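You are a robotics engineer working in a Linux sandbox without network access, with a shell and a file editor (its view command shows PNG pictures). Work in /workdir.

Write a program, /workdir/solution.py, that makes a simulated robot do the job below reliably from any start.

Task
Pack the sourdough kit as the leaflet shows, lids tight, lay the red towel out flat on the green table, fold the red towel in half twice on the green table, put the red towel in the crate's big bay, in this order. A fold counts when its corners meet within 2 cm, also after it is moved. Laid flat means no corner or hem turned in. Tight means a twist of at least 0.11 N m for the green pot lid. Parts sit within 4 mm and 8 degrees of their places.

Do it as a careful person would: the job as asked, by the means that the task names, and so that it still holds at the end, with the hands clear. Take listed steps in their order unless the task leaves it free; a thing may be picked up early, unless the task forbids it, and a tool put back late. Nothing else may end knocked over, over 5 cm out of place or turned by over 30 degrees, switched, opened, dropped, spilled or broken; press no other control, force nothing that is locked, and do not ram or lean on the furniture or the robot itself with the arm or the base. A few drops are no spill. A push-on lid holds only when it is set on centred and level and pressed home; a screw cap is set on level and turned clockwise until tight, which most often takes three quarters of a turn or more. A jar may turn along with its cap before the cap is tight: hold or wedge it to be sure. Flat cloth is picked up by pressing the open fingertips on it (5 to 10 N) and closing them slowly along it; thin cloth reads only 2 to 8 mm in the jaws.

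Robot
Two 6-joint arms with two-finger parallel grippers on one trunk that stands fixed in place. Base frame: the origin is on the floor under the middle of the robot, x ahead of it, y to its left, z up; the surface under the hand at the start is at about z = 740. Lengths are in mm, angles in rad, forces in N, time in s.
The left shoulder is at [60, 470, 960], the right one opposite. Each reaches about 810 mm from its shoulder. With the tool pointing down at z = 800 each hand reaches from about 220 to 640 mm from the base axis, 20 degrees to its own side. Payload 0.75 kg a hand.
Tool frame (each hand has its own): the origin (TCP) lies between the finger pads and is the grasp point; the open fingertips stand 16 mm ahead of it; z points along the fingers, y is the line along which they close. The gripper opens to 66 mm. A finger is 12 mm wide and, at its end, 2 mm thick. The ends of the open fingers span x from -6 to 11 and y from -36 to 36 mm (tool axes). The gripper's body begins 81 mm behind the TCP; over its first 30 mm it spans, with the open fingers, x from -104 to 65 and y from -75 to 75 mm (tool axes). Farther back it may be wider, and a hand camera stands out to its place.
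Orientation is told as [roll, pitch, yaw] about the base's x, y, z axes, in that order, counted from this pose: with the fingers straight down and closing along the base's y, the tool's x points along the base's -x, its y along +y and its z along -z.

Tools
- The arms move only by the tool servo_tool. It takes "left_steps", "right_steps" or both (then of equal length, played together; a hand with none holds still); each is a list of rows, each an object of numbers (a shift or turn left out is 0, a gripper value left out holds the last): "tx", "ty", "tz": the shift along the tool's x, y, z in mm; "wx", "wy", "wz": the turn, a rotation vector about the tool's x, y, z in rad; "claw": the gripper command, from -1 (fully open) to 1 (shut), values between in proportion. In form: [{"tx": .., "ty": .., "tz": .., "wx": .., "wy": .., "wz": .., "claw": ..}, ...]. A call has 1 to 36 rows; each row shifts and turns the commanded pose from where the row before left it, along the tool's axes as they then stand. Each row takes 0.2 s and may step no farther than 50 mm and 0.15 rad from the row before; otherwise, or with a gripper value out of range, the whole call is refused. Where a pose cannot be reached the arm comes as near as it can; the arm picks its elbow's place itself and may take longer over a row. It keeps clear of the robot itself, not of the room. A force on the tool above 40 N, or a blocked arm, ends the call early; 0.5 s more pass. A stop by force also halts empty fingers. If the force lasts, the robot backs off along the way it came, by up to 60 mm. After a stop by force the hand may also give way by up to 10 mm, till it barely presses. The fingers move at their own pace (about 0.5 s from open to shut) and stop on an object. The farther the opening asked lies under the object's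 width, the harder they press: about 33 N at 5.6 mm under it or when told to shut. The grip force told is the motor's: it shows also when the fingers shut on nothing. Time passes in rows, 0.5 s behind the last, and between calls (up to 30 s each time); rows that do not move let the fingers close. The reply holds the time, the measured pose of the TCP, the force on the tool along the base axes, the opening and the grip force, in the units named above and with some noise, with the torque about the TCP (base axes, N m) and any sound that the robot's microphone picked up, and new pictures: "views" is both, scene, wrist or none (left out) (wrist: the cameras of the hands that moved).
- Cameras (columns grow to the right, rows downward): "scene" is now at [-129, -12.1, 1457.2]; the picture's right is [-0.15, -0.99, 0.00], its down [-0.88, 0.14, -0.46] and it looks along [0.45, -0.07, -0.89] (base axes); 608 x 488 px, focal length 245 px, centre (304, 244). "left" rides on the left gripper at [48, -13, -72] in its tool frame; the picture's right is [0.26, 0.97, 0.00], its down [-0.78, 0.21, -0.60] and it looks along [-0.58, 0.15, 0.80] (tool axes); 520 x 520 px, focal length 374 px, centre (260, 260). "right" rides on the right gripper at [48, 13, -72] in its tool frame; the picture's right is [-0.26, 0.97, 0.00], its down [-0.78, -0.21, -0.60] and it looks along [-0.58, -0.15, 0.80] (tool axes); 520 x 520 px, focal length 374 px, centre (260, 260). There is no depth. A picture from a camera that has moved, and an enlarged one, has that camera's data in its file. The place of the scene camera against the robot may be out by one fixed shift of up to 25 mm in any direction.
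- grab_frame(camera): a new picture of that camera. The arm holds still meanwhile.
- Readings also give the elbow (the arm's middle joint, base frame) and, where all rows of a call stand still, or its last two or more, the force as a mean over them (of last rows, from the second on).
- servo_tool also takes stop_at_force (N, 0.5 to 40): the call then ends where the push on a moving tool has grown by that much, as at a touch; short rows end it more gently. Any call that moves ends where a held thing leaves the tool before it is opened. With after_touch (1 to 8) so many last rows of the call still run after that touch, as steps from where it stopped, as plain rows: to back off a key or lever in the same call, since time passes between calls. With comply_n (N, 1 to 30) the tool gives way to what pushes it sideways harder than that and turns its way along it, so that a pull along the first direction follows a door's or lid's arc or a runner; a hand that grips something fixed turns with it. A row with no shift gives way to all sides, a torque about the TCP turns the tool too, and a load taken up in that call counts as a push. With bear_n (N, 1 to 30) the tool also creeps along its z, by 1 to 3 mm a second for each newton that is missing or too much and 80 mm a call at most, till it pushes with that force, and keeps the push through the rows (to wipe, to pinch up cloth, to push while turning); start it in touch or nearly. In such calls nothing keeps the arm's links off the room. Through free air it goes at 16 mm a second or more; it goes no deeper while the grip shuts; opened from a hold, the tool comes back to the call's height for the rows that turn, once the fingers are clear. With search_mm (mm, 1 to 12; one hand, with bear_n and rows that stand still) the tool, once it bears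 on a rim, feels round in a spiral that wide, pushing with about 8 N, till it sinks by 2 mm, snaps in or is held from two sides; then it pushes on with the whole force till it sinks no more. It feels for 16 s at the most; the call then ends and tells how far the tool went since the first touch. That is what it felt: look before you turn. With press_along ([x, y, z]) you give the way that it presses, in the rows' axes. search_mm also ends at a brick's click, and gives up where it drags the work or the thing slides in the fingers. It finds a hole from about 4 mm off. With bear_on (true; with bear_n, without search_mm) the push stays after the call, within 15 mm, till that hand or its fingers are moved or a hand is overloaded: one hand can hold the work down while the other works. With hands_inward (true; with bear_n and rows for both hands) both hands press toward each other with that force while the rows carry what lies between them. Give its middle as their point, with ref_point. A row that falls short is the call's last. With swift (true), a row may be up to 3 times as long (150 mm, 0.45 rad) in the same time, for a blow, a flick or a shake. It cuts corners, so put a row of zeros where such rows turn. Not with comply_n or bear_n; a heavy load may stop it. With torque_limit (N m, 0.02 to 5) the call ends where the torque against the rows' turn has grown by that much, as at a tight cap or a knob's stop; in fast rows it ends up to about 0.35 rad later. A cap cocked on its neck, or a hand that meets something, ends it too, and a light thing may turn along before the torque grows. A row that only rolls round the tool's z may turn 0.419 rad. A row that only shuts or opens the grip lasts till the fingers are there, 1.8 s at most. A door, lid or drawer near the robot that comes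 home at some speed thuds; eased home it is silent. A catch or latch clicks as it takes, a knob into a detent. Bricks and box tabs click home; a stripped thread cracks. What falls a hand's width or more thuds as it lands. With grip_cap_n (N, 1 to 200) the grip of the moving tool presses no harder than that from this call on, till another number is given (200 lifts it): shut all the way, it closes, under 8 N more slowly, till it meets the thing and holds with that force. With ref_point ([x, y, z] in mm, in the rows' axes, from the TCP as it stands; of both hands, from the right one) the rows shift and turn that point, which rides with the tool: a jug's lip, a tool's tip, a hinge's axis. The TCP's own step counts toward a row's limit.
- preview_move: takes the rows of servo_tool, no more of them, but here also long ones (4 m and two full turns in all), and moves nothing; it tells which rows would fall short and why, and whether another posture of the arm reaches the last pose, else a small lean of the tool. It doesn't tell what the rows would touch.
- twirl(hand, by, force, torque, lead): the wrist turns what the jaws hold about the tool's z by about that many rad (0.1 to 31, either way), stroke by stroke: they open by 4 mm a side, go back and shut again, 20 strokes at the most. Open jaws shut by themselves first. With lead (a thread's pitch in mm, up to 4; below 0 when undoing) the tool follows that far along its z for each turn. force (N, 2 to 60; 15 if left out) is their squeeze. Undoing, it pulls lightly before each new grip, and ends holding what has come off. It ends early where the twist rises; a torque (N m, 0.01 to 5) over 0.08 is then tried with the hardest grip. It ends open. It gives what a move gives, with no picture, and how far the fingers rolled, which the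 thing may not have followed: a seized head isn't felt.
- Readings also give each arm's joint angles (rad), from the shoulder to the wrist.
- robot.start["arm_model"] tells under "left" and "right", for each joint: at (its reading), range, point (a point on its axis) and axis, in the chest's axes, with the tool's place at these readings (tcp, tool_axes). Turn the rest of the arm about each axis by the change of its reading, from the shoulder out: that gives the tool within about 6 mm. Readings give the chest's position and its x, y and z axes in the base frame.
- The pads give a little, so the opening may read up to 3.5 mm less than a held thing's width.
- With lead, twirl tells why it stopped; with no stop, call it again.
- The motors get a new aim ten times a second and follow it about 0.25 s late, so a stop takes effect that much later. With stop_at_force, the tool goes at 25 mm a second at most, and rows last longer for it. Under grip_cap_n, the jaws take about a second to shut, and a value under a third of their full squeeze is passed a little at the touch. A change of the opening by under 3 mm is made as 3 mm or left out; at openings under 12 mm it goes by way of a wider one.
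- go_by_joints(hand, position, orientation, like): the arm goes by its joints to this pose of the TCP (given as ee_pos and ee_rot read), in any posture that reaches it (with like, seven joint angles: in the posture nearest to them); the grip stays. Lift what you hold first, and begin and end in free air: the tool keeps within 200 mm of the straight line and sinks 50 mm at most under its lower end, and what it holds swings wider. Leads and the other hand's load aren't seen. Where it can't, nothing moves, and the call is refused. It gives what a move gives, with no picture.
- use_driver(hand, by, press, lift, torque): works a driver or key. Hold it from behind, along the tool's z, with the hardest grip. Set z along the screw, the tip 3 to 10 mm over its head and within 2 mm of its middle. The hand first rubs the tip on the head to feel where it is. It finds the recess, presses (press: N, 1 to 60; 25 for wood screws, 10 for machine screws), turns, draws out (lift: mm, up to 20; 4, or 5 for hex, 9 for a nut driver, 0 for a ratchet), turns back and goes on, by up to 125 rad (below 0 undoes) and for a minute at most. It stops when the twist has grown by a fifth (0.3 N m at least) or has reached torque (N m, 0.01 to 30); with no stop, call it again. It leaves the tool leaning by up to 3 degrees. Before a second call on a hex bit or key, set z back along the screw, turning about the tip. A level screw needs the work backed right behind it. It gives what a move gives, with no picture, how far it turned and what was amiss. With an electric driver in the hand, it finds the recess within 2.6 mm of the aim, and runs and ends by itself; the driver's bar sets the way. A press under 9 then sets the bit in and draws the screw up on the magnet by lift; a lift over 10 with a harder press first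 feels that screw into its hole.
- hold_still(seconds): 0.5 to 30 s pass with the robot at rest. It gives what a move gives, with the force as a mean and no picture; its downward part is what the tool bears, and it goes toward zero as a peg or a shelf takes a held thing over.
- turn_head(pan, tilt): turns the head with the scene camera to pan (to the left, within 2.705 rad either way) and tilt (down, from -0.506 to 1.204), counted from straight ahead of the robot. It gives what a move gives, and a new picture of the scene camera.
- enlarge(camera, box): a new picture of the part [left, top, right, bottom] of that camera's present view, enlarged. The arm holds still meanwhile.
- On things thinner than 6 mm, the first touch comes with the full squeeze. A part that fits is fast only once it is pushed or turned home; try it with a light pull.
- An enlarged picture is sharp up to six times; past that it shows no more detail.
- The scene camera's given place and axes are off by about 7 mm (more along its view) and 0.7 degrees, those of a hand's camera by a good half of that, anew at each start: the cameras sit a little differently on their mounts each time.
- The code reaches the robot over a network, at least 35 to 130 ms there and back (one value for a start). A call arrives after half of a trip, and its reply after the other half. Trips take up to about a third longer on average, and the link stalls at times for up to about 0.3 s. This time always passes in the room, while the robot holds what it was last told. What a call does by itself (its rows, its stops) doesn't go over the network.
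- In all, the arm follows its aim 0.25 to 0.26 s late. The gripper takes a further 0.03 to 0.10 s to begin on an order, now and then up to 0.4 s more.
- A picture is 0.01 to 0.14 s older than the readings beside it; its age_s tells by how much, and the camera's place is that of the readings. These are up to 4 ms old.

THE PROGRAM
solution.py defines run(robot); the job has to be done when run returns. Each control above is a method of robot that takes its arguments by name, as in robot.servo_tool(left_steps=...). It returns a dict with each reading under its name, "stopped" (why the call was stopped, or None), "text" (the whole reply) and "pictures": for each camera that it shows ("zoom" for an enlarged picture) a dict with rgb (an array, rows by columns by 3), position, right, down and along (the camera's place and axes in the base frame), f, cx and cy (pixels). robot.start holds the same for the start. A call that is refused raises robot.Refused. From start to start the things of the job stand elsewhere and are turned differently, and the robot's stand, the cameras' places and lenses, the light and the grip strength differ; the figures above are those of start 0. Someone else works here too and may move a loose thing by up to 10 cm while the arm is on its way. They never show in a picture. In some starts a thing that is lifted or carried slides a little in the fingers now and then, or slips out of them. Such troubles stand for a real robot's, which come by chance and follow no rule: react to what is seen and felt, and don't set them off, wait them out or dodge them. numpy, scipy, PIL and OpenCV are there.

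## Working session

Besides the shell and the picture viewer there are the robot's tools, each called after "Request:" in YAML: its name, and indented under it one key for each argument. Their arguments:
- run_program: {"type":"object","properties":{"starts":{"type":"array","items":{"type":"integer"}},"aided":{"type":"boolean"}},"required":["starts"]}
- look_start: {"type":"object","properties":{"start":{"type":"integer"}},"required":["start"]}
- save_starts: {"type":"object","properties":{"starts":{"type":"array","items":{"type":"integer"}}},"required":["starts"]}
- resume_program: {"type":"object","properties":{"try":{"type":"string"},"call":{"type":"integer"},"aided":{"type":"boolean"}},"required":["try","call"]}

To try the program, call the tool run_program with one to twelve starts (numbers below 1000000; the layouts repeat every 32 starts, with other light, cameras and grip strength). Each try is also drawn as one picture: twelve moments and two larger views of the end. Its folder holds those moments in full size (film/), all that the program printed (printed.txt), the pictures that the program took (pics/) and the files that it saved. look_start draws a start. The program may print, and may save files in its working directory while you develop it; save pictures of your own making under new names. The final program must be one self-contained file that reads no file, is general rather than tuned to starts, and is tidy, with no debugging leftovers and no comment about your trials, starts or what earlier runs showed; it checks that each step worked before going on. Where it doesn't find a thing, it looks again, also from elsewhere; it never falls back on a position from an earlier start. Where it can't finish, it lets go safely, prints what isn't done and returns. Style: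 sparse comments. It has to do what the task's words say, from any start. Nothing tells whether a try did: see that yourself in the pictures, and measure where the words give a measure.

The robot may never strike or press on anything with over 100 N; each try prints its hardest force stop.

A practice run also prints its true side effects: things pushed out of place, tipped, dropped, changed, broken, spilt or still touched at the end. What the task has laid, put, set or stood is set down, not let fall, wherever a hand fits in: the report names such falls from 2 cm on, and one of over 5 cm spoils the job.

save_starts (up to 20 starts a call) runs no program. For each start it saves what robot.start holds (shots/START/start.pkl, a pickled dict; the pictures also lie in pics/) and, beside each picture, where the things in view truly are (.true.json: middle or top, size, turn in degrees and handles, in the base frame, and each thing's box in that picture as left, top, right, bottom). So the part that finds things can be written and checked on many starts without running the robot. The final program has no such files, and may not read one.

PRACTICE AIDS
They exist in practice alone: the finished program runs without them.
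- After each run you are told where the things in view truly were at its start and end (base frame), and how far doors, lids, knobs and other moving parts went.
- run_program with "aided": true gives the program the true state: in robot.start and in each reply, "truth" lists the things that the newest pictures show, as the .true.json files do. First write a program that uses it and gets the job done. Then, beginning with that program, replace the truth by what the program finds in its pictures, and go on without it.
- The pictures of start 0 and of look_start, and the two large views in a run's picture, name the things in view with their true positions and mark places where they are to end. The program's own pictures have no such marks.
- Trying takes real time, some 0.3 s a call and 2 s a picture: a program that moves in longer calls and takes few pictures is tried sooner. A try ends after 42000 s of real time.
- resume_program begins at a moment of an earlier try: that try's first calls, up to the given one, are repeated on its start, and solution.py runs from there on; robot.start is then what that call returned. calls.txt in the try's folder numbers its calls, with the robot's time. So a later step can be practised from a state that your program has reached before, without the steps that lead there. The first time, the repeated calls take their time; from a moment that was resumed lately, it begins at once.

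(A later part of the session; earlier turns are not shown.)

```bash
cd /workdir && sed -n 288,372p src/75_fold.py && cat src/70_towel.py
```

```text
        return np.array([max(self.scene.table.foot[0] - 340, 268), np.clip(crate + 245, 30, 120), TABLE])

    def picture(self):
        lane = self.origin + [[-25, -400, 0], [-25, 400, 0], [480, 0, 0]]
        return self.rig.overview(np.vstack([lane, GRID[self.scene.towel > 0]]), 1040)

    def look(self, height=2):
        return Outline(self.picture(), TABLE + height)

    def pinching(self, arm, grasp, relief):
        """The cost and the tool pose of the best way to make that pinch."""
        others = [cKDTree(limb(other, other.tool)) for other in self.hands.holding if other is not arm]
        options = []
        for half, off in itertools.product((-90, 90), range(-grasp.play, grasp.play + 1, 10)):
            yaw = bearing(grasp.way) + (half + off) * DEG
            for least in (0, 14, 28):
                T = reaching(arm, grasp.point, downward(yaw), least, yaw)
                cost = relief.cost(arm, shifted(T, 6 * Z), hand_points(GAPE), 35) / 3 + abs(off) + (180 - tilt(T) / DEG) / 2
                cramped = any(arm.strain(shifted(T, side * OPEN / 2 * T[:3, 1] - 12 * Z)) > 0.95 for side in (1, -1))
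                astride = relief.depths(carry(T, np.linspace(TIP - OPEN / 2 * Y, TIP + OPEN / 2 * Y, 12)))[2] > 10
                if cost < np.inf and not cramped and not astride and all(other.query(limb(arm, T))[0].min() > 20 for other in others):
                    options.append((cost + 15 * abs(wrap(yaw - arm.radial(grasp.point))), T))
                    break
        return min(options, key=first, default=(np.inf, None))

    def pinch(self, plan):
        """Pinches the towel where plan(outline) says, farther in after each miss."""
        relief = Relief(self.scene, 'towel')
        for gape in (GAPE, GAPE + 8, OPEN):
            poses, ways = {}, {}
            for arm, grasp in plan(self.look()).items():
                point = grasp.point + 0.7 * (gape - GAPE) * grasp.way
                cost, poses[arm] = self.pinching(arm, grasp._replace(point=point), relief)
                if cost == np.inf:
                    raise Trouble('the towel cannot be reached')
                ways[arm] = poses[arm][:3, 1] * np.sign(poses[arm][:3, 1] @ grasp.way)
            self.hands.approach(poses, gape)
            if self.hands.pinch(poses, ways, gape):
                return
            self.hands.let_go(poses)
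        raise Trouble('the fingers miss the towel')

    def first_grip(self, outline):
        """The handiest tip."""
        relief = Relief(self.scene, 'towel')
        tips = sorted(outline.tips, key=lambda tip: tip.angle)[:3]
        tips += [outline.extreme(way)._replace(angle=np.pi, hem=None) for way in (Y, -Y, -X)]
        middle = outline.points.mean(0)
        tips += [Tip((middle + point) / 2 - 35 * X, -X, 2 * np.pi, None) for point in (middle, *outline.middles())]
        _, arm, tip = min(((self.pinching(arm, tip_grasp(tip), relief)[0] / 3 + tip.angle / DEG + 30 * (tip.hem is None)
                            + 100 * (tip.point[0] < 265), arm, tip) for arm in self.rig.arms for tip in tips), key=first)
        return {arm: tip_grasp(tip)}

    def peel(self):
        """Takes just the top layer of the folded towel, near its own corners, which lie at the far left."""
        def plan(outline):
            tip = outline.extreme(unit(X + Y))
            return {arm: Grasp(tip.point - inside * tip.out + 2.5 * self.folds * Z, -tip.out, 30)}

        arm = self.rig.left
        for inside in (55, 75, 90):
            if self.hands.holding:
                self.hands.let_go([arm])
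            self.pinch(plan)
            if arm.width < TWO_LAYERS:
                return

    def regrip(self, outline):
        """A hand that holds a long hem which lies on top keeps it, and the other hand takes its end.

        Failing that, the latest grip is kept, and the other hand takes the trailing corner on its side.
        Where two grips close together did not open the towel, it first hangs from one of them again."""
        holding, span, relief = self.hands.holding, self.hands.span(), Relief(self.scene, 'towel')
        close = 0 < span < LONG
        if close and outline.lies_open():
            return self.hands.let_go(self.rig.arms)
        other = dict(itertools.permutations(self.rig.arms))
        ends = [(outline.hem_end(keeper.tip), keeper) for keeper in holding if not (close and self.by_hem)]
        options = [(self.pinching(other[keeper], tip_grasp(end), relief)[0], end, keeper) for end, keeper in ends if end]
        _, end, keeper = min([(np.inf, None, holding[-1])] + options, key=first)
        arm, self.by_hem = other[keeper], bool(end)
        log('REGRIP', arm.side, bool(end), [int(min(o[0], 999)) for o in options])  #DBG
        if arm in holding:
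            self.hands.let_go([arm])
            if close and not end:
# ---------------------------------------------------------------- seeing the towel

LONG, SHORT = 393.0, 353.0
STRIPES = 34.0  # their distance from the long hems
NEAR, FAR = 1, -1
Tip = collections.namedtuple('Tip', 'point out angle hem')


def quadrangle(points):
    """The near right, far right, far left and near left corner, from a line fitted to each side."""
    box = np.c_[cv2.boxPoints(cv2.minAreaRect(np.float32(points[:, :2]))), points[:4, 2]]
    box = box[np.argsort([bearing(corner - box.mean(0)) for corner in box])]
    lines = []
    for a, b in zip(np.roll(box, 1, 0), box):
        along, inward = unit(b - a), np.cross(Z, unit(b - a))
        s, depth = (points - a) @ along, (points - a) @ inward
        near = (np.abs(s / norm(b - a) - 0.5) < 0.38) & (depth < 0.4 * depth.max())
        slope, offset = stats.siegelslopes(depth[near], s[near]) if near.sum() > 20 else (0, 0)
        normal = inward - slope * along
        lines.append(np.r_[normal[:2], -offset - normal @ a])
    meets = np.cross(lines, np.roll(lines, -1, 0))
    return np.c_[meets[:, :2] / meets[:, 2:], box[:, 2]]


class Outline:
    """The towel's outline in a scene picture, cast on the plane at z, and its pointed places."""

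    def __init__(self, view, z=TABLE + 2):
        self.red = red = morph(view.tint('red') > 0.5, cv2.MORPH_OPEN, 1)
        pale = (view.tint('table') < 0.3) & (view.rgb[..., 1] > 0.9 * np.median(view.rgb[..., 1]))
        self.view, self.stripes = view, np.float32(pale & ~red & morph(red, cv2.MORPH_CLOSE, 14))
        patches = blobs(morph(red | (self.stripes > 0), cv2.MORPH_CLOSE, 4), 3000)
        if not patches:
            raise Trouble('the towel is not in view')
        pixels = max(cv2.findContours(np.uint8(patches[0]), cv2.RETR_EXTERNAL, cv2.CHAIN_APPROX_NONE)[0], key=len)
        points = ndimage.gaussian_filter1d(view.onto(pixels[:, 0], z), 1.5, axis=0, mode='wrap')
        run = np.r_[0, np.cumsum(norm(np.diff(points, axis=0), axis=1))]
        self.points = np.stack([np.interp(np.arange(0, run[-1], 2.0), run, column) for column in points.T], 1)
        self.area = cv2.contourArea(np.float32(self.points[:, :2])) / (LONG * SHORT)
        self.corners = quadrangle(self.points)
        self.sides = norm(self.corners - np.roll(self.corners, 1, 0), axis=1)  # near, right, far, left
        before, after = (unit(np.roll(self.points, 18 * way, 0) - np.roll(self.points, 3 * way, 0)) for way in (1, -1))
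        angles = np.arctan2(np.cross(after, before)[:, 2], (before * after).sum(1)) % (2 * np.pi)
        bulge = self.points - ndimage.gaussian_filter1d(self.points, 8, axis=0, mode='wrap')
        height = norm(bulge, axis=1) * (angles < 140 * DEG)
        peaks = (height > 2) & (height == ndimage.maximum_filter1d(height, 25, mode='wrap'))
        self.tips = [self.tip(k, -unit(before[k] + after[k]), angles[k]) for k in np.flatnonzero(peaks)]
        show_outline(view, self)  #DBG

    def tip(self, k, out, angle):
        """The stripes run beside the long hem, so they end in the other edge of a true corner."""
        inside = np.roll(self.points, -k, 0) - 9 * out
        before, after = (sample(self.stripes, self.view.project(inside[way * np.arange(4, 23)])).mean() for way in (-1, 1))
        is_corner = abs(before - after) > 0.15 and 60 * DEG < angle < 125 * DEG
        hem = spin(np.sign(before - after) * 135 * DEG * Z) @ out if is_corner else None
        return Tip(self.points[k] + 1.5 * out, out, angle, hem)

    def extreme(self, way):
        """The tip that sticks out farthest that way."""
        point = self.points[(self.points @ way).argmax()]
        close = self.points[norm(self.points - point, axis=1) < 45]
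        return min([tip for tip in self.tips if norm(tip.point - point) < 25]
                   + [Tip(point, unit(point - close.mean(0)), np.pi, None)], key=lambda tip: tip.angle)

    def trailing(self, arm):
        return self.extreme(unit([-1, 0.45 * arm.sign, 0]))

    def hem_end(self, hold):
        """The corner at the other end of the long hem that is held at that point, if its stripes show that it lies on top."""
        start, contour = self.view.onto(self.view.project(hold), self.points[0, 2]), np.float32(self.points[:, :2])
        for patch in blobs(morph(self.stripes, cv2.MORPH_CLOSE, 7), 1500):
            points = self.view.onto(np.argwhere(patch)[:, ::-1], start[2])
            far = norm(points - start, axis=1)
            end = points[far > far.max() - 5].mean(0)
            hem = unit(points[far > far.max() - 100].mean(0) - end)
            spans = far.min() < min(130, far.max() - 170) and 250 < norm(end - hold) < 380
            if spans and hem @ unit(start - end) > 0.75 and end[0] < hold[0] - 90:
                side = min(np.cross(hem, (Z, -Z)), key=lambda side: cv2.pointPolygonTest(contour, (end + 70 * hem + 50 * side)[:2], True))
                corner = Tip(end + STRIPES * side - 2 * hem, unit(side - hem), np.pi / 2, hem)
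                return corner if cv2.pointPolygonTest(contour, corner.point[:2], True) > -12 else corner._replace(point=end + 12 * side)

    def ends(self, edge):
        """The left and the right tip of the near or the far edge."""
        return [self.extreme(unit([-edge, side, 0])) for side in (1, -1)]

    def middles(self):
        """The places on the near, right, far and left side that lie halfway between the very tips of the corners."""
        before, after = (unit(self.corners - np.roll(self.corners, way, 0)) for way in (1, -1))
        tips = np.array([self.points[far > far.max() - 3].mean(0) for far in unit(before + after) @ self.points.T])
        halfway = (tips + np.roll(tips, 1, 0)) / 2
        edge = self.points[cKDTree(self.points).query(halfway, 21)[1]].mean(1)
        return edge + ((halfway - edge) * before).sum(1, keepdims=True) * before

    def has_moved(self, view):
        return (morph(view.tint('red') > 0.5, cv2.MORPH_OPEN, 2) & ~morph(self.red, cv2.MORPH_DILATE, 6)).sum() > 800

    def stripe_depths(self, left, right):
        """How far the stripes lie behind the edge between the two points, at places along it; 0 where none show."""
        edge = self.points[cKDTree(self.points).query(np.linspace(left, right, 16)[1:-1])[1]]
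        depths = np.arange(0, 80, 2.0)
        marks = sample(self.stripes, self.view.project(edge[:, None] + depths[:, None] * np.cross(unit(left - right), Z)))
        return (marks.sum(1) > 3) * (marks @ depths) / (marks.sum(1) + 1e-6)

    def hem(self, edge):
        """The length of that edge, and the depths of the stripes behind it."""
        left, right = (tip.point for tip in self.ends(edge)[::edge])
        return norm(left - right), self.stripe_depths(left, right)

    def lies_open(self):
        """Whether it is spread with a long hem toward the robot, turned in or not."""
        left, right = (tip.point for tip in self.ends(NEAR))
        length, depths = self.hem(NEAR)
        return self.area > 0.55 and length > max(0.7 * LONG, 2.4 * abs(left[0] - right[0])) and (depths > 0).mean() > 0.7

    def is_whole(self, edge):
        """Whether that edge is a long hem in its full length."""
        length, depths = self.hem(edge)
        off = np.abs(depths - STRIPES)
        return abs(length - LONG) < 18 and (off < 9).mean() > 0.75 and (off[depths > 0] < 15).all()

    def lacks(self):
        """How far the cloth stays short of each corner."""
        return cKDTree(self.points).query(self.corners)[0]

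    def ears(self):
        """Which corners are turned in."""
        tips = [self.extreme(unit(corner - self.corners.mean(0))) for corner in self.corners]
        return np.array([tip.angle for tip in tips]) / DEG + self.lacks() > 118

    def flaw(self):
        """How far it strays from a four-sided shape."""
        sides = np.vstack([np.linspace(a, b, 30) for a, b in zip(np.roll(self.corners, 1, 0), self.corners)])
        return cKDTree(self.points).query(sides)[0].max()

    def measures(self, width, depth, tolerance):
        return np.abs(self.sides - (width, depth, width, depth)).max() < tolerance

    def is_halved(self):
        """Layers that lie askew make the open side longer than the crease."""
        return (self.measures(LONG, SHORT / 2 - 3, 10) and self.flaw() < 16 and not self.ears()[1:3].any()
                and self.is_whole(FAR))

    def is_quartered(self, play):
        """Halves that lie askew make it wider than the doubled towel."""
        width, length = sorted(cv2.minAreaRect(np.float32(self.points[:, :2]))[1])
        return width < SHORT / 2 + play and length < LONG / 2 + 10 + play and self.flaw() < 19 and self.area > 0.233

    def is_flat(self):
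        return (self.measures(LONG, SHORT + 3, 15) and self.flaw() < 15 and not self.ears().any()
                and self.is_whole(NEAR) and self.is_whole(FAR))
```

```bash
cd /workdir && cat build.py && cat ex.sh && cat off.sh && cat dev/e.py && cat dev/x11.py && cat dev/ident.py && cat sum.sh
```

```text
import sys,glob,re
# build.py [final] [extra files...]
args=sys.argv[1:]; final='final' in args; extra=[a for a in args if a.endswith('.py')]
out=next((a[2:] for a in args if a.startswith('o=')),'solution.py')
parts=[open(f).read().rstrip('\n') for f in sorted(glob.glob('/workdir/src/*.py'))]
s='\n\n\n'.join(parts)+'\n'
if final: s=''.join(l for l in s.splitlines(True) if '#DBG' not in l)
else: s+='\n\n'+open('/workdir/dev/dbg.py').read()+''.join('\n\n'+open(f).read() for f in extra)
open(out,'w').write(s); compile(s,out,'exec')
export OMP_NUM_THREADS=1; cd /workdir; cat dev/ident.py dev/x17.py dev/m17.py dev/e.py > /tmp/all.py; python3 dev/mock.py runs/039_start2/ck_0346_fold1.pkl 0 /tmp/all.py 2>&1 | grep -v "near " | tail -${1:-3} | cut -c1-160; python3 build.py dev/ident.py dev/state.py dev/x17.py dev/e.py
grep -h "OFF\|step \[\|raised\|SEEN\|Trouble:\|stopped in\|Error\|VARIANT\|pinch" runs/$1_start*/out.txt | sed 's/ [0-9]*s / /' | cut -c1-${2:-110}
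def run(robot):
    rig, s, f = begin(robot); DBG['order'] = [2, 3, 0, 1]
    d = Drape(f.hands, (LONG - GAPE) / 2, forces=(20,), least=1)
    f.halve(d, [2, 0], (24, 12), 5); d.comb(); d.fling(np.array([f.origin[0] + 42, 40, TABLE]))
    f.hands.slip_off(-X); o = f.look(4); offsets('released'); f.square(o); seen(f)
    attempt(lambda: f.tow(rig.right, f.look(14), -X, 0)); offsets('end')
def run(robot):
    _pickle.dump(robot.start, open('start.pkl', 'wb'))
    rig = Rig(robot); s = Scene(rig); p, f = Packer(rig, s), Folder(rig, s)
    DBG.update(cap=160 * 60); real = lambda: _time.time() - DBG['t0']
    try:
        s.survey(); gauge(s); s.calibrate()
        if not attempt(p.pack): attempt(p.let_go); s.parts = list(s.packed)
        log('PACKED', len(s.packed), 'real %.0f' % real()); checkpoint(s, 'packed')
        for k in range(3):
            log('TOWEL', attempt(lambda: put_towel_away(s, p, f)), 'real %.0f' % real())
            s.survey(); cloth('END')
            for part in s.parts: seated(p, part)
            if real() > DBG["cap"] - 2700: break
        attempt(p.let_go); attempt(p.put_rest_back)
    except Cap: log('CAP')
STARTS = {0: [276, 86, 1070, 399, -216, 1014, -129, -12, 1457, 2449], 1: [464, 369, 983, 349, -44, 1018, -120, 9, 1465, 2760], 2: [364, 205, 1012, 328, -131, 1007, -124, -3, 1461, 2277], 3: [286, 40, 1076, 364, -279, 1003, -117, -4, 1468, 2683], 4: [360, 211, 1012, 268, -109, 1061, -124, 2, 1461, 3103], 5: [352, 22, 950, 356, -361, 1075, -118, -12, 1467, 2854], 6: [362, 673, 1060, 366, -262, 1015, -97, 0, 1494, 2306], 7: [341, 88, 976, 431, -302, 1016, -126, -10, 1460, 2625], 8: [273, 98, 1052, 321, -148, 1007, -107, -12, 1480, 2462], 9: [345, 76, 986, 361, -208, 974, -99, -1, 1490, 2478], 10: [386, 229, 1038, 342, -86, 1009, -102, 14, 1486,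 2717], 11: [463, 304, 974, 328, -130, 982, -105, 1, 1482, 2279], 12: [344, 79, 994, 315, -160, 1040, -124, 0, 1461, 3038], 13: [342, 87, 979, 352, -225, 1047, -102, 7, 1486, 2351], 14: [356, 218, 1011, 343, -79, 1014, -108, 1, 1478, 2718], 15: [395, 604, 939, 393, -444, 1049, -110, -17, 1477, 2284], 16: [437, 310, 1022, 345, -68, 994, -104, 6, 1484, 2966], 17: [354, 221, 1026, 278, -76, 1057, -121, -8, 1464, 2345], 18: [311, 169, 1058, 329, -129, 1042, -101, -6, 1488, 2460], 19: [396, 275, 1057, 346, -62, 990, -112, 8, 1474, 2687], 20: [341, 91, 1030, 348, -230, 1018, -126, -9, 1460, 2306], 21: [348, 62, 1017, 470, -360, 1015, -116, -14, 1470, 2711], 22: [286, 40, 1057, 402, -298, 1053, -122, -8, 1462, 3007], 23: [265, 118, 1081, 373, -186, 996, -123, -5, 1462, 2447], 24: [408, 221, 993, 347, -55, 1012, -129, 7, 1457, 2292], 25: [353, 223, 1067, 347, -55, 983, -110, 6, 1475, 2681], 26: [418, 261, 979, 286, -23, 1074, -126, -2, 1459, 2288], 27: [347, 66, 1024, 404, -225, 997, -104, -16, 1485, 2374], 28: [328, 132, 1035, 270, -103, 1060, -101, -2, 1488, 2865], 29: [304, 740, 1062, 324, -140, 1045, -102, 4, 1486, 2436], 30: [328, 135, 1040, 332, -120, 1045, -110, -2, 1476, 3028], 31: [286, 44, 1074, 433, -404, 1079, -119, -13, 1466, 2389]}
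def identify(s):
    v = list(s['left_ee_pos']) + list(s['right_ee_pos']) + list(s['pictures']['scene']['position']) + [10 * s['pictures']['scene']['f']]
    return min(STARTS, key=lambda i: norm(np.subtract(STARTS[i], v)))
class Cap(BaseException): pass
_record = record
def record(*a):
    _record(*a)
    if _time.time() - DBG['t0'] > DBG.get('cap', 1e9): raise Cap
import traceback as _tb
def attempt(step):
    try: step(); return True
    except Exception: log('EXCEPTION', _tb.format_exc())
_take = Packer.take
def take(self, arm, part, hold):
    ok = _take(self, arm, part, hold)
    where, lean, side = DBG.get('drops', {}).get(part.name, (None,) * 3)
    if ok and where and side in ('', arm.side):
        del DBG['drops'][part.name]; s = self.scene
        at = {'table': arm.tip * (1, 1, 0) + TABLE * Z, 'free': next(self.free_spots(Relief(s, part), 60), pose(arm.tip * (1, 1, 0) + TABLE * Z))[:3, 3], 'towel': GRID[s.towel > 0].mean(0) + 30 * Z, 'bay': carry(s.crate.T, 20 * Y), 'deck': carry(s.crate.T, [35, -125, 40])}[where]
        T = reaching(arm, at + 95 * Z, downward(arm.radial(at)), min(180 - tilt(hold) / DEG + lean, 60))
        Relief(s, part).travel({arm: T})
        log('DROP', part.name, where, 'tilt %.0f' % (tilt(arm.tool @ arm.hold) / DEG))
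        arm.grip(OPEN); arm.go(shifted(arm.tool, 30 * Z)); arm.grip(0); arm.check_load()
    return ok
Packer.take = take
# sum.sh NNN
for d in runs/$1_start*; do echo -n "${d#*start}: "; grep -E "REGRIP|SPREAD|TROUBLE|CHECKPOINT|PACKED|TOWEL|EXCEP" $d/out.txt | sed -E 's/ [0-9]+s / /; s/^[0-9]+ REGRIP (l|r)[a-z]* (T|F).*/\1\2/; s/^[0-9]+ SPREAD //; s/CHECKPOINT //; s/TOWEL TROUBLE the /!!/; s/TROUBLE the /!/; s/ real.*//; s/ out of the fingers//; s/ is uneven//' | grep -v packed | cut -c1-30 | tr '\n' ' ' | cut -c1-${2:-480}; echo; done
```

```bash
cd /workdir && export OMP_NUM_THREADS=1 && cd dev && cat t95.py t111.py && python3 t95.py 039 | cut -c1-170 | head -30; cat dbg.py | head -70
```

```text
# fold 2: corners (ordered bottom outer, bottom inner, top inner, top outer) hung / laid / end / bay
from lib import *
import re,ast
for d in sorted(sum([glob.glob('../runs/%s_start*'%a) for a in sys.argv[1:]],[])):
    O=open(d+'/out.txt').read().splitlines(); g=next((np.array(re.search(r'\[(.*)\]',l)[1].split(),float) for l in O if ' gauge ' in l),0*Z)
    cl=lambda l:np.array(ast.literal_eval(re.search(r'\[\[.*\]\]',l)[0]))
    for i,l in enumerate(O):
        if ' flung ' not in l: continue
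        a=max(j for j in range(i) if 'CHECKPOINT fold1' in O[j] or j==0)
        P=[(j,re.search(r'pinch (\w+) \[(.*?)\]',O[j])) for j in range(a,i) if ' pinch ' in O[j]]
        try:
            A=cl([x for x in O[a:P[0][0]] if 'CLOTH' in x][-1])+g; H=cl([x for x in O[a:i] if 'CLOTH hung' in x][-1]); nxt=[x for x in O[i:i+14] if 'CLOTH' in x]; E=cl(nxt[1])
        except Exception: continue
        p={m[1]:np.array(m[2].split(),float) for j,m in P}; u=unit(p['left']-p['right']); w=np.cross(u,Z); s=(A-p['left'])@w
        near=sorted(np.flatnonzero(s<0),key=lambda k:A[k,2]); far=sorted(np.flatnonzero(s>0),key=lambda k:A[k,2])
        if len(near)!=2: continue
        near=sorted(near,key=lambda k:H[k,0]); far=[{0:3,3:0,1:2,2:1}[k] for k in near[::-1]]; o=near+far
        W=' '.join('/'.join(re.findall(r"', ([\d.]+)\)",x)) for x in O[a:i] if ' raised ' in x)
        gp=lambda C:int(max(norm(a-b) for a in C for b in C)); B=[x for x in O[i:i+45] if 'CLOTH towed' in x]
        print(d[9:].replace('_start','/'),l.split()[0],'pre',np.int32(np.abs(s[o])).tolist(),'hung',(H[o,2].min()-H[o,2]).tolist(),'end x',(E[o,0]-E[o,0].max()).tolist(),'y',(E[o,1]-E[o,1].max()).tolist(),'gap',gp(E),gp(cl(B[0])) if B else '-','rej'*any('second fold' in x for x in O[i:i+16]),'|',W)
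# corner offsets (along the packet) call by call from the fling to the bay; rows of 'held thing' stops
from lib import *
import re,collections
rows=collections.Counter()
for a in sys.argv[1:]:
    d='../runs/%s_start%s'%tuple(a.split('/')); O=open(d+'/out.txt').read().splitlines(); n0=next(int(l.split()[0]) for l in O if ' flung ' in l)
    S=[None]
    for name,k,r,t in stream(d+'/log.pkl'):
        T=[x for x in r.get('truth') or [] if x['name']=='red towel']; S.append((name,k,{q:v for q,v in r.items() if q not in('pictures','truth')},T[0] if T else None))
        if r.get('stopped') and 'held' in r['stopped']:
            st=k.get('left_steps') or k.get('right_steps'); rows[('c' if 'claw' in st[0] else '')+('m' if 'tx' in st[0] else ''),r['stopped'].split()[3]]+=1
    E=np.array(S[n0+1][3]['own_corners']); o=np.argsort(np.array(S[n0-1][3]['own_corners'])[:,0]); out=[]; last=None
    for n in range(n0,min(n0+42,len(S))):
        name,k,r,T=S[n]
        if name!='servo_tool' or not T: continue
        C=np.array(T['own_corners']); u=spin(-42*DEG*Z)@unit((C.mean(0)-T['centre'])*(1,1,0)); s=np.int32(np.round(C[o]@u-(C@u).max()))
        if last is None or norm(C-last)>2.5: out.append('%d z%.0f %s'%(n-n0,r['right_ee_pos'][2]-756,','.join(map(str,s)))); last=C
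    print(a,' | '.join(out))
print(rows)
39/12 445 pre [189, 202, 195, 198] hung [-21, 0, -3, -8] end x [-30, 0, 0, -10] y [-2, -20, -22, 0] gap 36 34  | 3.3/3.3
39/16 465 pre [206, 205, 187, 185] hung [-45, -32, 0, -23] end x [-53, -36, 0, -23] y [0, -15, -43, -22] gap 68 - rej | 2.0/2.2 2.2/5.9 2.0/5.9 2.0/3.1 3.1/3.1
39/16 726 pre [201, 207, 187, 194] hung [-5, 0, -6, -5] end x [-22, 0, -5, -3] y [0, -4, -24, -23] gap 30 - rej | 2.8/2.2 2.8/2.5 2.8/3.1
39/18 290 pre [197, 198, 193, 189] hung [-7, 0, -1, -12] end x [-22, -3, 0, -3] y [0, -11, -12, -5] gap 25 19  | 2.9/2.7 2.9/5.9
39/2 367 pre [196, 198, 195, 195] hung [-8, 0, -35, -14] end x [-24, -2, -31, 0] y [-16, -45, 0, -26] gap 53 - rej | 2.6/3.8 3.5/3.8
39/2 762 pre [194, 203, 190, 200] hung [-10, 0, -4, -8] end x [-32, 0, 0, -8] y [-1, -7, -14, 0] gap 34 -  | 2.9/2.6 2.9/3.5
39/3 362 pre [174, 179, 211, 215] hung [-9, 0, -4, -4] end x [-27, -3, 0, -10] y [-8, -21, -20, 0] gap 29 62  | 3.2/2.9
def draw(view, things, others=(), scale=1):
    I = cv2.resize(np.uint8(view.rgb[..., ::-1] * (0.6 + 0.4 * view.clear[..., None])), None, fx=scale, fy=scale, interpolation=cv2.INTER_CUBIC)
    for t in things:
        if t.T is None: continue
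        P, u, n = trace(view, t, others)
        if len(P) < 2: continue
        o, s = probe(view, t.tint, u, n, 2)
        for a, oo, ss in zip(u, o, s):
            cv2.circle(I, tuple(int(x) for x in ((a + .5) * scale - .5) * 16), 14, (255, 255, 0) if ss > .3 and abs(oo) < 1.5 else (0, 0, 255), -1, cv2.LINE_AA, 4)
    return I


import sys as _sys, pickle as _pickle, time as _time, os as _os
np.set_printoptions(precision=1, suppress=True, linewidth=220)
DBG = {'n': 0, 'truth': {}, 't': 0, 'out': None, 'log': None, 'offline': False, 't0': _time.time()}
TRUE_NAMES = {'crate': 'sourdough kit crate', 'green pot': 'starter pot', 'yellow pot': 'flour pot', 'purple pot': 'seed pot', 'blue pot': 'salt pot', 'brush': 'round flour brush',
              'scraper': 'small bowl scraper', 'green lid': 'green pot lid', 'yellow lid': 'yellow pot lid', 'purple lid': 'purple pot lid', 'blue lid': 'blue pot lid'}
def tw(g): return g * [1, 1, 1, 1 / DEG, 1 / DEG, 1 / DEG]
def log(*a):
    if DBG['offline']: return print(*a)
    if DBG['out'] is None: DBG['out'] = open('out.txt', 'w', buffering=1)
    print(f"{DBG['n']} {DBG['t']:.0f}s", *a, file=DBG['out'])
def record(name, k, r):
    DBG['n'] += 1; DBG['t'] = r.get('time_s', DBG['t'])
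    for t in r.get('truth') or []: DBG['truth'][t['name']] = t
    if DBG['offline']: return
    if DBG['log'] is None: DBG['log'] = open('log.pkl', 'wb')
    _pickle.dump((name, k, {a: b for a, b in r.items() if a != 'pictures'}, _time.time() - DBG['t0']), DBG['log']); DBG['log'].flush()
    odd = {a: b for a, b in r.items() if not a.startswith(('left_', 'right_', 'chest', 'head')) and 'joints allow' not in a and 'times; it has' not in a and a != 'taken' and not a.startswith(('stops so', 'stopped in')) and a not in ('pictures', 'text', 'truth', 'time_s') and b is not None}
    if odd: log('  !', name, odd)
def show(tag, view, things=(), others=()):
    if not DBG['offline']: cv2.imwrite(f"d{DBG['n']:04d}_{tag}.jpg", draw(view, things, others))
def truth(thing, raw=False):
    t = DBG['truth'].get(TRUE_NAMES.get(thing.name, thing.name))
    if raw: return log('  RAW', t)
    if t and thing.T is not None:
        log('  TRUE', thing.name, t['centre'], 'tilt', t['tilt'], 'yaw', t['yaw'], 'est-true', thing.middle - t['centre'] - DBG.get('gauge', 0), 'tilt %.1f' % (tilt(thing.T) / DEG), 'yaw %.1f' % (bearing(thing.T[:3, 0]) / DEG), {k: v for k, v in t.items() if k not in ('name', 'centre', 'size', 'yaw', 'tilt', 'foot_top_z')})
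def gauge(scene):
    t = DBG['truth'].get('green table')
    if t: DBG['gauge'] = scene.table.foot - t['top']; log('gauge', DBG['gauge'])
def seated(packer, part):
    t = DBG['truth'].get(TRUE_NAMES.get(part.name, part.name)); c = DBG['truth'].get('sourdough kit crate')
    if t and c:
        C = standing(c['centre'], bearing(packer.scene.crate.T[:3, 0]))
        log('  SEAT', part.name, np.array(t['centre']) - carry(C @ part.seat, part.height / 2 * Z), 'tilt', t['tilt'], 'yaw', t['yaw'], 'z', t['foot_top_z'], 'crate', c['centre'][:2], c['yaw'], 'F', packer.rig.reply['right_ft_force'])
def snap(rig, tag, cams=()):
    if DBG['offline']: return
    u = rig.head.project(np.array([470, 60, 830.]))
    rgb = rig.call('enlarge', camera='scene', box=[u[0] - 115, u[1] - 92, u[0] + 115, u[1] + 92])['pictures']['zoom']['rgb']
    cv2.imwrite(f"s{DBG['n']:04d}_{tag}.jpg", np.asarray(rgb)[..., ::-1])
    cloth(tag)
    for c in cams:
        cv2.imwrite(f"s{DBG['n']:04d}_{tag}_{c}.jpg", np.asarray(rig.call('grab_frame', camera=c)['pictures'][c]['rgb'])[..., ::-1])
def cloth(tag=''):
    t = DBG['truth'].get('red towel')
    if t: log('  CLOTH', tag, np.int32(t['own_corners']).tolist(), t['lies_open'], t['top_z'], {k: v for k, v in t.items() if k not in ('name', 'centre', 'corners', 'own_corners', 'lies_open', 'top_z', 'box')})
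def show_outline(view, o):
    if DBG['offline']: return
    I = np.uint8(view.rgb[..., ::-1]).copy()
    for p in view.project(o.points[::3]): cv2.circle(I, tuple(map(int, p)), 1, (255, 255, 0), -1)
    for t in o.tips:
        a, b = view.project(np.array([t.point, t.point + 25 * t.out]))
        cv2.line(I, tuple(map(int, a)), tuple(map(int, b)), (0, 255, 255), 2); cv2.putText(I, '%.0f' % (t.angle / DEG), tuple(map(int, b)), 0, .7, (0, 255, 255), 2)
        if t.hem is not None: cv2.line(I, tuple(map(int, a)), tuple(map(int, view.project(t.point + 45 * t.hem))), (255, 0, 0), 3)
    I = cv2.copyMakeBorder(I, 0, 0, 0, max(660 - I.shape[1], 0), 0)
    x = int(np.clip(view.project(o.points).mean(0)[0] - 330, 0, I.shape[1] - 660))
    cv2.imwrite(f"s{DBG['n']:04d}_look.jpg", I[:, x:x + 660])
    log('  look', 'area %.3f flaw %.1f' % (o.area, o.flaw()), o.sides, np.int32(o.corners[:, :2]).tolist(), [(np.int32(t.point[:2]).tolist(), int(t.angle / DEG)) for t in o.tips]); cloth()
    _pickle.dump((cv2.imencode('.png', np.uint8(view.rgb + .5))[1], view.T, view.f, view.centre + .5, DBG['truth'].get('red towel'), DBG.get('gauge')), open(f"v{DBG['n']:04d}.pkl", 'wb'))
def checkpoint(scene, tag, **more):
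```

```bash
cd /workdir && cat dev/x17.py && for n in 040 041 042 043; do echo "== $n"; bash off.sh $n 130 | grep "OFF\|SEEN\|VARIANT"; done
```

```text
def peek(rig, tag, cams=('left',)):
    if DBG['offline']: return
    for c in cams:
        cv2.imwrite(f"s{DBG['n']:04d}_{tag}_{c}.jpg", np.asarray(rig.call('grab_frame', camera=c)['pictures'][c]['rgb'])[..., ::-1])
    offsets(tag)
def offsets(tag):
    if DBG['offline']: return
    T = DBG['truth']['red towel']; C = np.array(T['own_corners'])
    if 'order' not in DBG: return
    C = C[DBG['order']]; u = spin(-42 * DEG * Z) @ unit((C.mean(0) - T['centre']) * (1, 1, 0))
    if C[:, 2].mean() > 775: log('OFF', tag, 'hang', np.int32(C[:, 2].min() - C[:, 2]), 'y', np.int32(C[:, 1] - C[:, 1].max()))
    else: log('OFF', tag, *[np.int32(np.round(C @ w - (C @ w).max())) for w in (u, np.cross(Z, u))], 'gap %.0f' % norm(C[:, None] - C, axis=2).max())
def begin(robot):
    rig, s, more = restore(robot); f = Folder(rig, s)
    s.pots, s.lids, s.packed, s.parts = [], [], [], []; s.rest.T = None; s.survey = lambda *a: None
    return rig, s, f
def order():
    C = np.array(DBG['truth']['red towel']['own_corners']); near = sorted(np.argsort(C[:, 0])[:2], key=lambda k: C[k, 0])
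    DBG['order'] = DBG.get('fixed') or near + [{0: 3, 3: 0, 1: 2, 2: 1}[k] for k in near[::-1]]
_jaws = Hands.jaws
def stepwise(self, arms, widths, shifts=None):
    if shifts or widths[-1] > 0: return _jaws(self, arms, widths, shifts)
    for width in widths:
        if not _jaws(self, arms, [width]): return False
        log('   step', [(arm.width, self.rig.reply.get(arm.side + '_grip_force'), self.rig.reply[arm.side + '_ft_force'][2]) for arm in arms])
    return True
def snap(rig, tag, cams=()): peek(rig, tag, cams)
def seen(f):
    o = f.look(8); offsets('released'); log('SEEN', np.int32(sorted(cv2.minAreaRect(np.float32(o.points[:, :2]))[1])), '%.0f %.3f' % (o.flaw(), o.area))
def swing(d, end, rows, tag, tail=((-30, 7),)):
    rows = np.array(rows) * (1, d.drop); d.flung = True
    if d.middle[2] < TABLE + 60: d.sweep(end, 0, (30, 100))
    d.sweep(end, 0, rows[0] + (0, 10), rows[0], rest=3)
    middles = [end + (b, 0, a) for b, a in rows[1:]]; legs = [d.poses(m, 0) for m in middles]
    d.hands.rig.follow({arm: [leg[arm] for leg in legs] for arm in d.arms}, touching=True, swift=True); d.middle = middles[-1]; offsets(tag + ' flung')
    d.sweep(end, 0, *tail, speed=80); offsets(tag + ' laid')
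== 040
38 SEEN [183 202] 10.519003647029388 0.2562350851199113
== 041
12 OFF lifted hang [-6 -1  0 -7] y [  0 -18 -35 -59]
14 OFF hung [-30 -20  -6   0] [  0 -13 -27 -35] gap 46
16 OFF laid [-15  -1   0  -3] [ 0 -9 -4 -3] gap 17
17 OFF dragged [-14  -1   0  -3] [ 0 -9 -5 -3] gap 16
19 OFF low [-14  -1   0  -3] [  0 -10  -4  -4] gap 16
27 OFF released [-14   0   0  -2] [  0 -10  -4  -4] gap 17
27 SEEN [180 202] 8 0.254
== 042
12 OFF lifted hang [-13  -1   0  -7] y [  0 -41 -55 -79]
15 OFF B flung [-16  -4   0  -4] [ 0 -9 -7 -6] gap 18
16 OFF B laid [-16  -4   0  -5] [ 0 -9 -8 -7] gap 18
19 OFF C flung [-73 -62   0 -54] [  0  -1 -20 -66] gap 78
20 OFF C laid [-74 -62   0  -1] [  0  -1 -20 -21] gap 76
21 OFF half up [-54 -48  -1   0] [  0  -6 -64 -72] gap 90
22 OFF E laid [-78 -68  -1   0] [  0   0 -20 -22] gap 81
30 OFF released [-77 -68  -1   0] [  0  -1 -21 -22] gap 80
30 SEEN [182 200] 10 0.245
== 043
11 OFF lifted hang [-9 -1  0 -9] y [  0 -24 -60 -67]
13 OFF hung [-32 -19  -1   0] [  0 -11 -30 -32] gap 46
15 OFF laid [-24  -9   0  -4] [  0 -12 -15 -12] gap 29
23 OFF released [-25 -10   0  -6] [  0 -11 -15 -12] gap 29
27 OFF before [-25 -10   0  -6] [  0 -11 -15 -12] gap 29
29 OFF patted [-19  -4   0   0] [  0 -11 -14 -13] gap 27
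33 OFF released [-23  -8   0  -4] [  0 -11 -14 -11] gap 27
33 SEEN [181 212] 13 0.254
43 OFF towed [-8 -3  0 -2] [ 0 -6 -7 -7] gap 12
49 OFF end [-9 -3  0 -4] [ 0 -6 -8 -7] gap 13
```

```bash
cd /workdir/dev && export OMP_NUM_THREADS=1 && python3 t95.py 033 034 035 036 037 038 | cut -c1-150 | head -60; ls -d ../runs/src_*
```

```text
../runs/src_031
../runs/src_032
../runs/src_035
../runs/src_037
../runs/src_038
../runs/src_039Traceback (most recent call last):
  File "/workdir/dev/t95.py", line 5, in <module>
    O=open(d+'/out.txt').read().splitlines(); g=next((np.array(re.search(r'\[(.*)\]',l)[1].split(),float) for l in O if ' gauge ' in l),0*Z)
      ~~~~^^^^^^^^^^^^^^
FileNotFoundError: [Errno 2] No such file or directory: '../runs/034_start10/out.txt'
```

```bash
cd /workdir/dev && export OMP_NUM_THREADS=1 && python3 t95.py 035 037 038 | cut -c1-150 | head -60; for n in 035 037 038; do grep -n "gape=\|forces=\|self.halve(" ../runs/src_$n/75_fold.py | cut -c1-170; done
```

```text
35/0 378 pre [199, 199, 192, 188] hung [-6, -4, 0, -9] end x [-17, -6, 0, -5] y [0, -13, -1, -2] gap 17 12  | 
35/0 379 pre [199, 199, 192, 188] hung [-6, -4, 0, -9] end x [-17, -6, 0, -5] y [0, -13, -1, -2] gap 17 12  | 
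35/2 343 pre [196, 198, 195, 191] hung [-4, 0, 0, -12] end x [-19, -5, 0, -9] y [0, -11, -14, -6] gap 25 13  | 
35/2 344 pre [196, 198, 195, 191] hung [-4, 0, 0, -12] end x [-19, -5, 0, -9] y [0, -11, -14, -6] gap 25 13  | 
35/2 350 pre [196, 198, 195, 191] hung [-4, 0, -2, -16] end x [-19, -7, 0, -10] y [0, -8, -13, -4] gap 24 13  | 
35/2 351 pre [196, 198, 195, 191] hung [-4, 0, -2, -16] end x [-19, -7, 0, -10] y [0, -8, -13, -4] gap 24 13  | 
35/4 374 pre [189, 193, 197, 198] hung [-5, 0, -3, -13] end x [-15, 0, -1, -3] y [0, -7, -6, -3] gap 16 7  | 
35/4 375 pre [189, 193, 197, 198] hung [-5, 0, -3, -13] end x [-15, 0, -1, -3] y [0, -7, -6, -3] gap 16 7  | 
35/7 432 pre [206, 197, 190, 176] hung [-40, -30, 0, -23] end x [-1, 0, -30, -16] y [-13, -16, 0, -19] gap 34 -  | 
35/7 433 pre [206, 197, 190, 176] hung [-40, -30, 0, -23] end x [-1, 0, -30, -16] y [-13, -16, 0, -19] gap 34 -  | 
35/7 439 pre [206, 197, 190, 176] hung [-42, -31, 0, -20] end x [0, 0, -26, -13] y [-13, -14, 0, -20] gap 29 -  | 
35/7 440 pre [206, 197, 190, 176] hung [-42, -31, 0, -20] end x [0, 0, -26, -13] y [-13, -14, 0, -20] gap 29 -  | 
37/64 1032 pre [203, 209, 184, 184] hung [-6, 0, -5, -11] end x [-14, -1, 0, 0] y [0, -9, -4, -3] gap 16 13  | 3.8/5.3
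37/65 1221 pre [191, 190, 205, 200] hung [-5, -5, 0, -18] end x [-18, -6, 0, -13] y [0, -12, -10, -3] gap 21 9  | 3.4/3.6
37/68 1406 pre [197, 199, 193, 189] hung [-2, 0, 0, -5] end x [-20, -8, 0, -3] y [0, -17, -2, -8] gap 20 13  | 4.5/3.5
37/74 1009 pre [206, 207, 185, 185] hung [-15, 0, -4, -9] end x [-70, -4, 0, -55] y [0, -112, -107, -21] gap 130 - rej | 2.2/3.8 2.7/3.8 2.4/3.8 3.0/5
37/78 945 pre [209, 202, 188, 184] hung [-4, 0, 0, -19] end x [-10, -2, 0, -15] y [-4, -9, -4, 0] gap 16 36  | 4.2/3.0
37/79 1086 pre [208, 219, 170, 179] hung [-23, 0, -21, -11] end x [-31, 0, -20, 0] y [-3, -14, 0, -13] gap 33 22  | 2.2/0.0 2.9/2.5 9.5/2.9 2.2/2.4 3.
37/79 1385 pre [199, 202, 189, 190] hung [-25, 0, -2, -7] end x [-36, -6, -10, 0] y [0, -25, -41, -60] gap 70 - rej | 2.1/2.0 2.7/0.0 2.2/0.0 4.1/2.8 
37/83 900 pre [190, 197, 190, 196] hung [-21, 0, -29, -21] end x [-27, 0, -28, -13] y [-16, -42, 0, -21] gap 50 - rej | 2.3/1.9 4.2/3.0
38/70 894 pre [196, 199, 197, 194] hung [-19, 0, 0, -5] end x [-39, -6, 0, -3] y [0, -27, -27, -21] gap 47 - rej | 2.8/3.9 4.5/3.9
38/73 940 pre [212, 201, 185, 183] hung [0, -23, -32, 0] end x [-59, -17, -25, 0] y [-154, -38, 0, -187] gap 189 - rej | 6.3/3.4
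38/86 1091 pre [184, 197, 182, 197] hung [-26, 0, -40, -21] end x [-34, 0, -35, -17] y [0, -22, -7, -18] gap 40 - rej | 2.9/4.7 3.2/4.7
38/89 905 pre [194, 195, 191, 195] hung [-1, -2, 0, -7] end x [-16, -6, 0, -1] y [0, -14, -15, -9] gap 22 10  | 3.8/2.9 3.8/3.4
38/92 908 pre [205, 198, 187, 182] hung [-1, 0, 0, -11] end x [-12, -1, 0, -11] y [-4, -11, -10, 0] gap 16 -  | 3.4/5.8
161:    def __init__(self, hands, length, edge=0, gape=GAPE, doubled=False):
525:        drape = self.halve(Drape(self.hands, (SHORT - GAPE) / 2), [3, 1], (18, 18), 6)
540:        drape = self.halve(Drape(self.hands, (LONG - GAPE) / 2, doubled=True), [2, 0], (24, 12), 4 * edge)
157:    def __init__(self, hands, length, edge=0, gape=GAPE, doubled=False):
528:        drape = self.halve(Drape(self.hands, (SHORT - GAPE) / 2), [3, 1], (18, 18))
540:        drape = self.halve(Drape(self.hands, (LONG - GAPE) / 2, doubled=True), [2, 0], (24, 12))
96:    def pinch(self, poses, ways, gape, forces=(9,), least=ONE_LAYER):
157:    def __init__(self, hands, length, edge=0, gape=GAPE, **pinching):
549:        drape = self.halve(Drape(self.hands, (SHORT - gape) / 2, gape=gape), [3, 1], (18, 18), 3)
561:        drape = Drape(self.hands, (LONG - GAPE) / 2, forces=(20, 23, 26), least=TWO_LAYERS + 0.2)
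562:        self.halve(drape, [2, 0], (24, 12), 6)
```

```bash
cd /workdir/dev && export OMP_NUM_THREADS=1 && python3 t111.py 035/2 037/65 037/68 038/89 | cut -c1-420; cd ..; grep -n "def reaching" -A16 src/*.py | cut -c1-190; grep -n "def hand_points" -A14 src/*.py | cut -c1-190; grep -n "^PLATE" src/*.py; cat dev/m17.py; cat dev/mock.py | head -50
```

```text
035/2 0 z38 -20,-6,0,-9 | 2 z10 -19,-6,0,-9 | 4 z101 -18,-6,0,-8 | 5 z198 -32,-26,-11,0 | 7 z37 -19,-7,0,-10 | 9 z11 -19,-7,0,-10 | 11 z6 -18,-6,0,-9 | 34 z2 -16,-4,0,-9 | 36 z76 -14,-4,0,-8 | 38 z13 -7,-1,0,-3
037/65 0 z40 -19,-8,0,-14 | 1 z14 -17,-6,0,-14 | 3 z8 -18,-6,0,-13 | 24 z8 -15,-5,0,-13 | 25 z14 -16,-5,0,-13 | 26 z13 -3,-2,0,-8
037/68 0 z37 -20,-8,0,-3 | 1 z13 -21,-8,0,-4 | 3 z5 -20,-7,0,-3 | 24 z3 -16,-4,0,-3 | 25 z14 -17,-4,0,-4 | 26 z44 -9,-6,-1,0 | 27 z14 -3,0,0,-3
038/89 0 z27 -16,-7,0,-3 | 1 z7 -16,-6,0,-1 | 3 z7 -17,-7,0,-2 | 4 z8 -17,-7,0,-2 | 5 z12 -17,-6,0,-1 | 25 z4 -14,-4,0,-1 | 27 z40 -3,0,-2,0 | 28 z14 -5,-1,-1,0
Counter()
src/55_plan.py:15:def reaching(arm, point, R, least=0, toward=None, ease=0.6):
src/55_plan.py-16-    """The pose with the fingertips at the point and the axes R leant outward by as nearly least degrees as will do."""
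src/55_plan.py-17-    axis, options = np.cross(heading(arm.radial(point) if toward is None else toward), Z), []
src/55_plan.py-18-    for lean in sorted(range(0, 85, 2), key=lambda lean: abs(lean - least)):
src/55_plan.py-19-        T = pose(point, spin(lean * DEG * axis) @ R) @ pose(-TIP)
src/55_plan.py-20-        options.append((arm.strain(T), T))
src/55_plan.py-21-        if options[-1][0] < ease:
src/55_plan.py-22-            break
src/55_plan.py-23-    return min(options, key=first)[1]
src/55_plan.py-24-
src/55_plan.py-25-
src/55_plan.py-26-def slanted(T, point):
src/55_plan.py-27-    """The pose leant a little more about that point of the tool."""
src/55_plan.py-28-    return pose(carry(T, point), spin(9 * DEG * unit(np.cross(T[:3, 2], Z))) @ T[:3, :3]) @ pose(-point)
src/55_plan.py-29-
src/55_plan.py-30-
src/55_plan.py-31-class Relief:
src/55_plan.py:9:def hand_points(opening):
src/55_plan.py-10-    fingers = [[x, side * (opening / 2 + y), TIP[2] - d] for d in range(0, 97, 8) for side in (-1, 1)
src/55_plan.py-11-               for x in np.linspace(-3 - .353 * d, 10 + .196 * d, 3 + d // 30) for y in (.095 * d, 2 + .445 * d)]
src/55_plan.py-12-    return np.vstack([fingers, BODY])
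src/55_plan.py-13-
src/55_plan.py-14-
src/55_plan.py-15-def reaching(arm, point, R, least=0, toward=None, ease=0.6):
src/55_plan.py-16-    """The pose with the fingertips at the point and the axes R leant outward by as nearly least degrees as will do."""
src/55_plan.py-17-    axis, options = np.cross(heading(arm.radial(point) if toward is None else toward), Z), []
src/55_plan.py-18-    for lean in sorted(range(0, 85, 2), key=lambda lean: abs(lean - least)):
src/55_plan.py-19-        T = pose(point, spin(lean * DEG * axis) @ R) @ pose(-TIP)
src/55_plan.py-20-        options.append((arm.strain(T), T))
src/55_plan.py-21-        if options[-1][0] < ease:
src/55_plan.py-22-            break
src/55_plan.py-23-    return min(options, key=first)[1]
src/55_plan.py:3:PLATE = 200, 833  # front edge and top of the plate that bears the arms
_begin = begin
def begin(robot):
    rig, s, f = _begin(robot); x = max(f.origin[0] + 52, 355); robot.P[:] = np.array([x, .4 * x - 50, 741]) + np.abs(robot.U[:, :1] - SHORT / 2) * heading(25 * DEG) + (robot.U[:, 1:] - LONG / 2) * heading(115 * DEG)
    return rig, s, f
# crude towel mock: catches Python errors and reach problems.  usage: mock.py ckfile [seed]
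exec(open('/workdir/dev/lib.py').read())
import base64,zlib
class Mock:
    class Refused(Exception): pass
    def __init__(s,st,seed):
        s.cmd={a['side']:a['command'].copy() for a in st['arms']}; s.w={'left':66.,'right':66.}; s.pin={}; s.q={}; s.t=0; s.rig=None
        n,m=13,15; s.U=np.stack(np.meshgrid(np.linspace(0,SHORT,n),np.linspace(0,LONG,m),indexing='ij'),-1).reshape(-1,2); I=np.arange(n*m).reshape(n,m)
        s.Q=np.stack([I[:-1,:-1],I[1:,:-1],I[1:,1:],I[:-1,1:]],-1).reshape(-1,4); s.E=[]
        for p in (0,1): s.E+=[(I[p:-1:2].ravel(),I[p+1::2].ravel(),1),(I[:,p:-1:2].ravel(),I[:,p+1::2].ravel(),1),(I[p:-1:2,:-1].ravel(),I[p+1::2,1:].ravel(),.5),(I[p:-1:2,1:].ravel(),I[p+1::2,:-1].ravel(),.5)]
        r=np.random.default_rng(seed); P=s.U-s.U.mean(0)
        for k in range(3*(seed>0)):
            h=heading(r.uniform(0,7))[:2]; d=(P-P.mean(0))@h-r.uniform(10,50); P=P-2*np.maximum(d,0)[:,None]*h
        s.P=np.c_[P-P.mean(0)+(450,40),np.full(len(P),741.)]; s.start=s.reply()
    def tip(s,h):
        a=getattr(s.rig,h); return carry(a.true(backward(a.shoulder,s.read[h]),a.errors),TIP)
    def reply(s):
        s.read={}
        for h,T in s.cmd.items():
            sh=np.array([60,470 if h=='left' else -470,960.]); q=backward(sh,T); w=weight_moments(q); q=q+2.9*w/1000; fr=np.array([4,3.6+1.15*abs(w[1]),7,2.2,1.8,5])/1000; s.q[h]=np.clip(s.q.get(h,q),q-fr,q+fr); s.read[h]=forward(sh,s.q[h])[0]
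            if norm(wrist(T)-sh)>612: print('  OUT OF REACH',h,T[:3,3],norm(wrist(T)-sh))
            if s.rig: s.read[h]=shifted(s.read[h],max(742-s.tip(h)[2],0)*Z)
        if len(s.pin)==2:
            d=s.tip('left')-s.tip('right'); e=max(norm(d)-norm(s.U[s.pin['left']]-s.U[s.pin['right']]),0)/2*unit(d)
            s.read={'left':shifted(s.read['left'],-e),'right':shifted(s.read['right'],e)}
        r={'stopped':None,'time_s':s.t,'pictures':{}}
        for h,T in s.read.items(): r.update({h+'_ee_pos':T[:3,3],h+'_ee_rot':Rotation.from_matrix(T[:3,:3]@downward(0).T).as_euler('xyz'),h+'_grip_width':s.w[h],h+'_ft_force':[0,0,0],h+'_ft_torque':[0,0,0]})
        return r
    def close(s):
        A=[getattr(s.rig,h) for h in s.cmd]; T=[a.true(backward(a.shoulder,s.read[a.side]),a.errors) for a in A]
        s.near=min(s.near,cKDTree(limb(A[0],T[0])).query(limb(A[1],T[1]))[0].min()); s.hard=np.maximum(s.hard,[a.strain(t) for a,t in zip(A,T)])
    def hold_still(s,seconds): return s.reply()
    def servo_tool(s,left_steps=(),right_steps=(),**k):
        assert 0<max(len(left_steps),len(right_steps))<=36 and (not left_steps or not right_steps or len(left_steps)==len(right_steps))
        s.near,s.hard=999,0
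        for rows in itertools.zip_longest(left_steps,right_steps,fillvalue={}):
            old={h:s.tip(h) for h in s.cmd}; s.t+=.2
            for h,row in zip(('left','right'),rows):
                s.cmd[h]=s.cmd[h]@nudged(pose(),np.array([row.get(x,0) for x in ROW_KEYS],float))
                if 'claw' in row:
                    assert abs(row['claw'])<=1; s.w[h]=(1-row['claw'])*33
                    if s.w[h]>8: s.pin.pop(h,None)
                    elif s.w[h]<1:
                        d=norm(s.P-old[h],axis=1)
                        if d.min()<24: s.pin[h]=d.argmin(); s.w[h]=2.5
            s.reply(); s.close(); new={h:s.tip(h) for h in s.cmd}
            for f in np.linspace(0,1,13)[1:] if s.pin else ():
                P0=s.P.copy(); s.P[:,2]-=4
                for _ in range(4):
                    for a,b,k in s.E:
```

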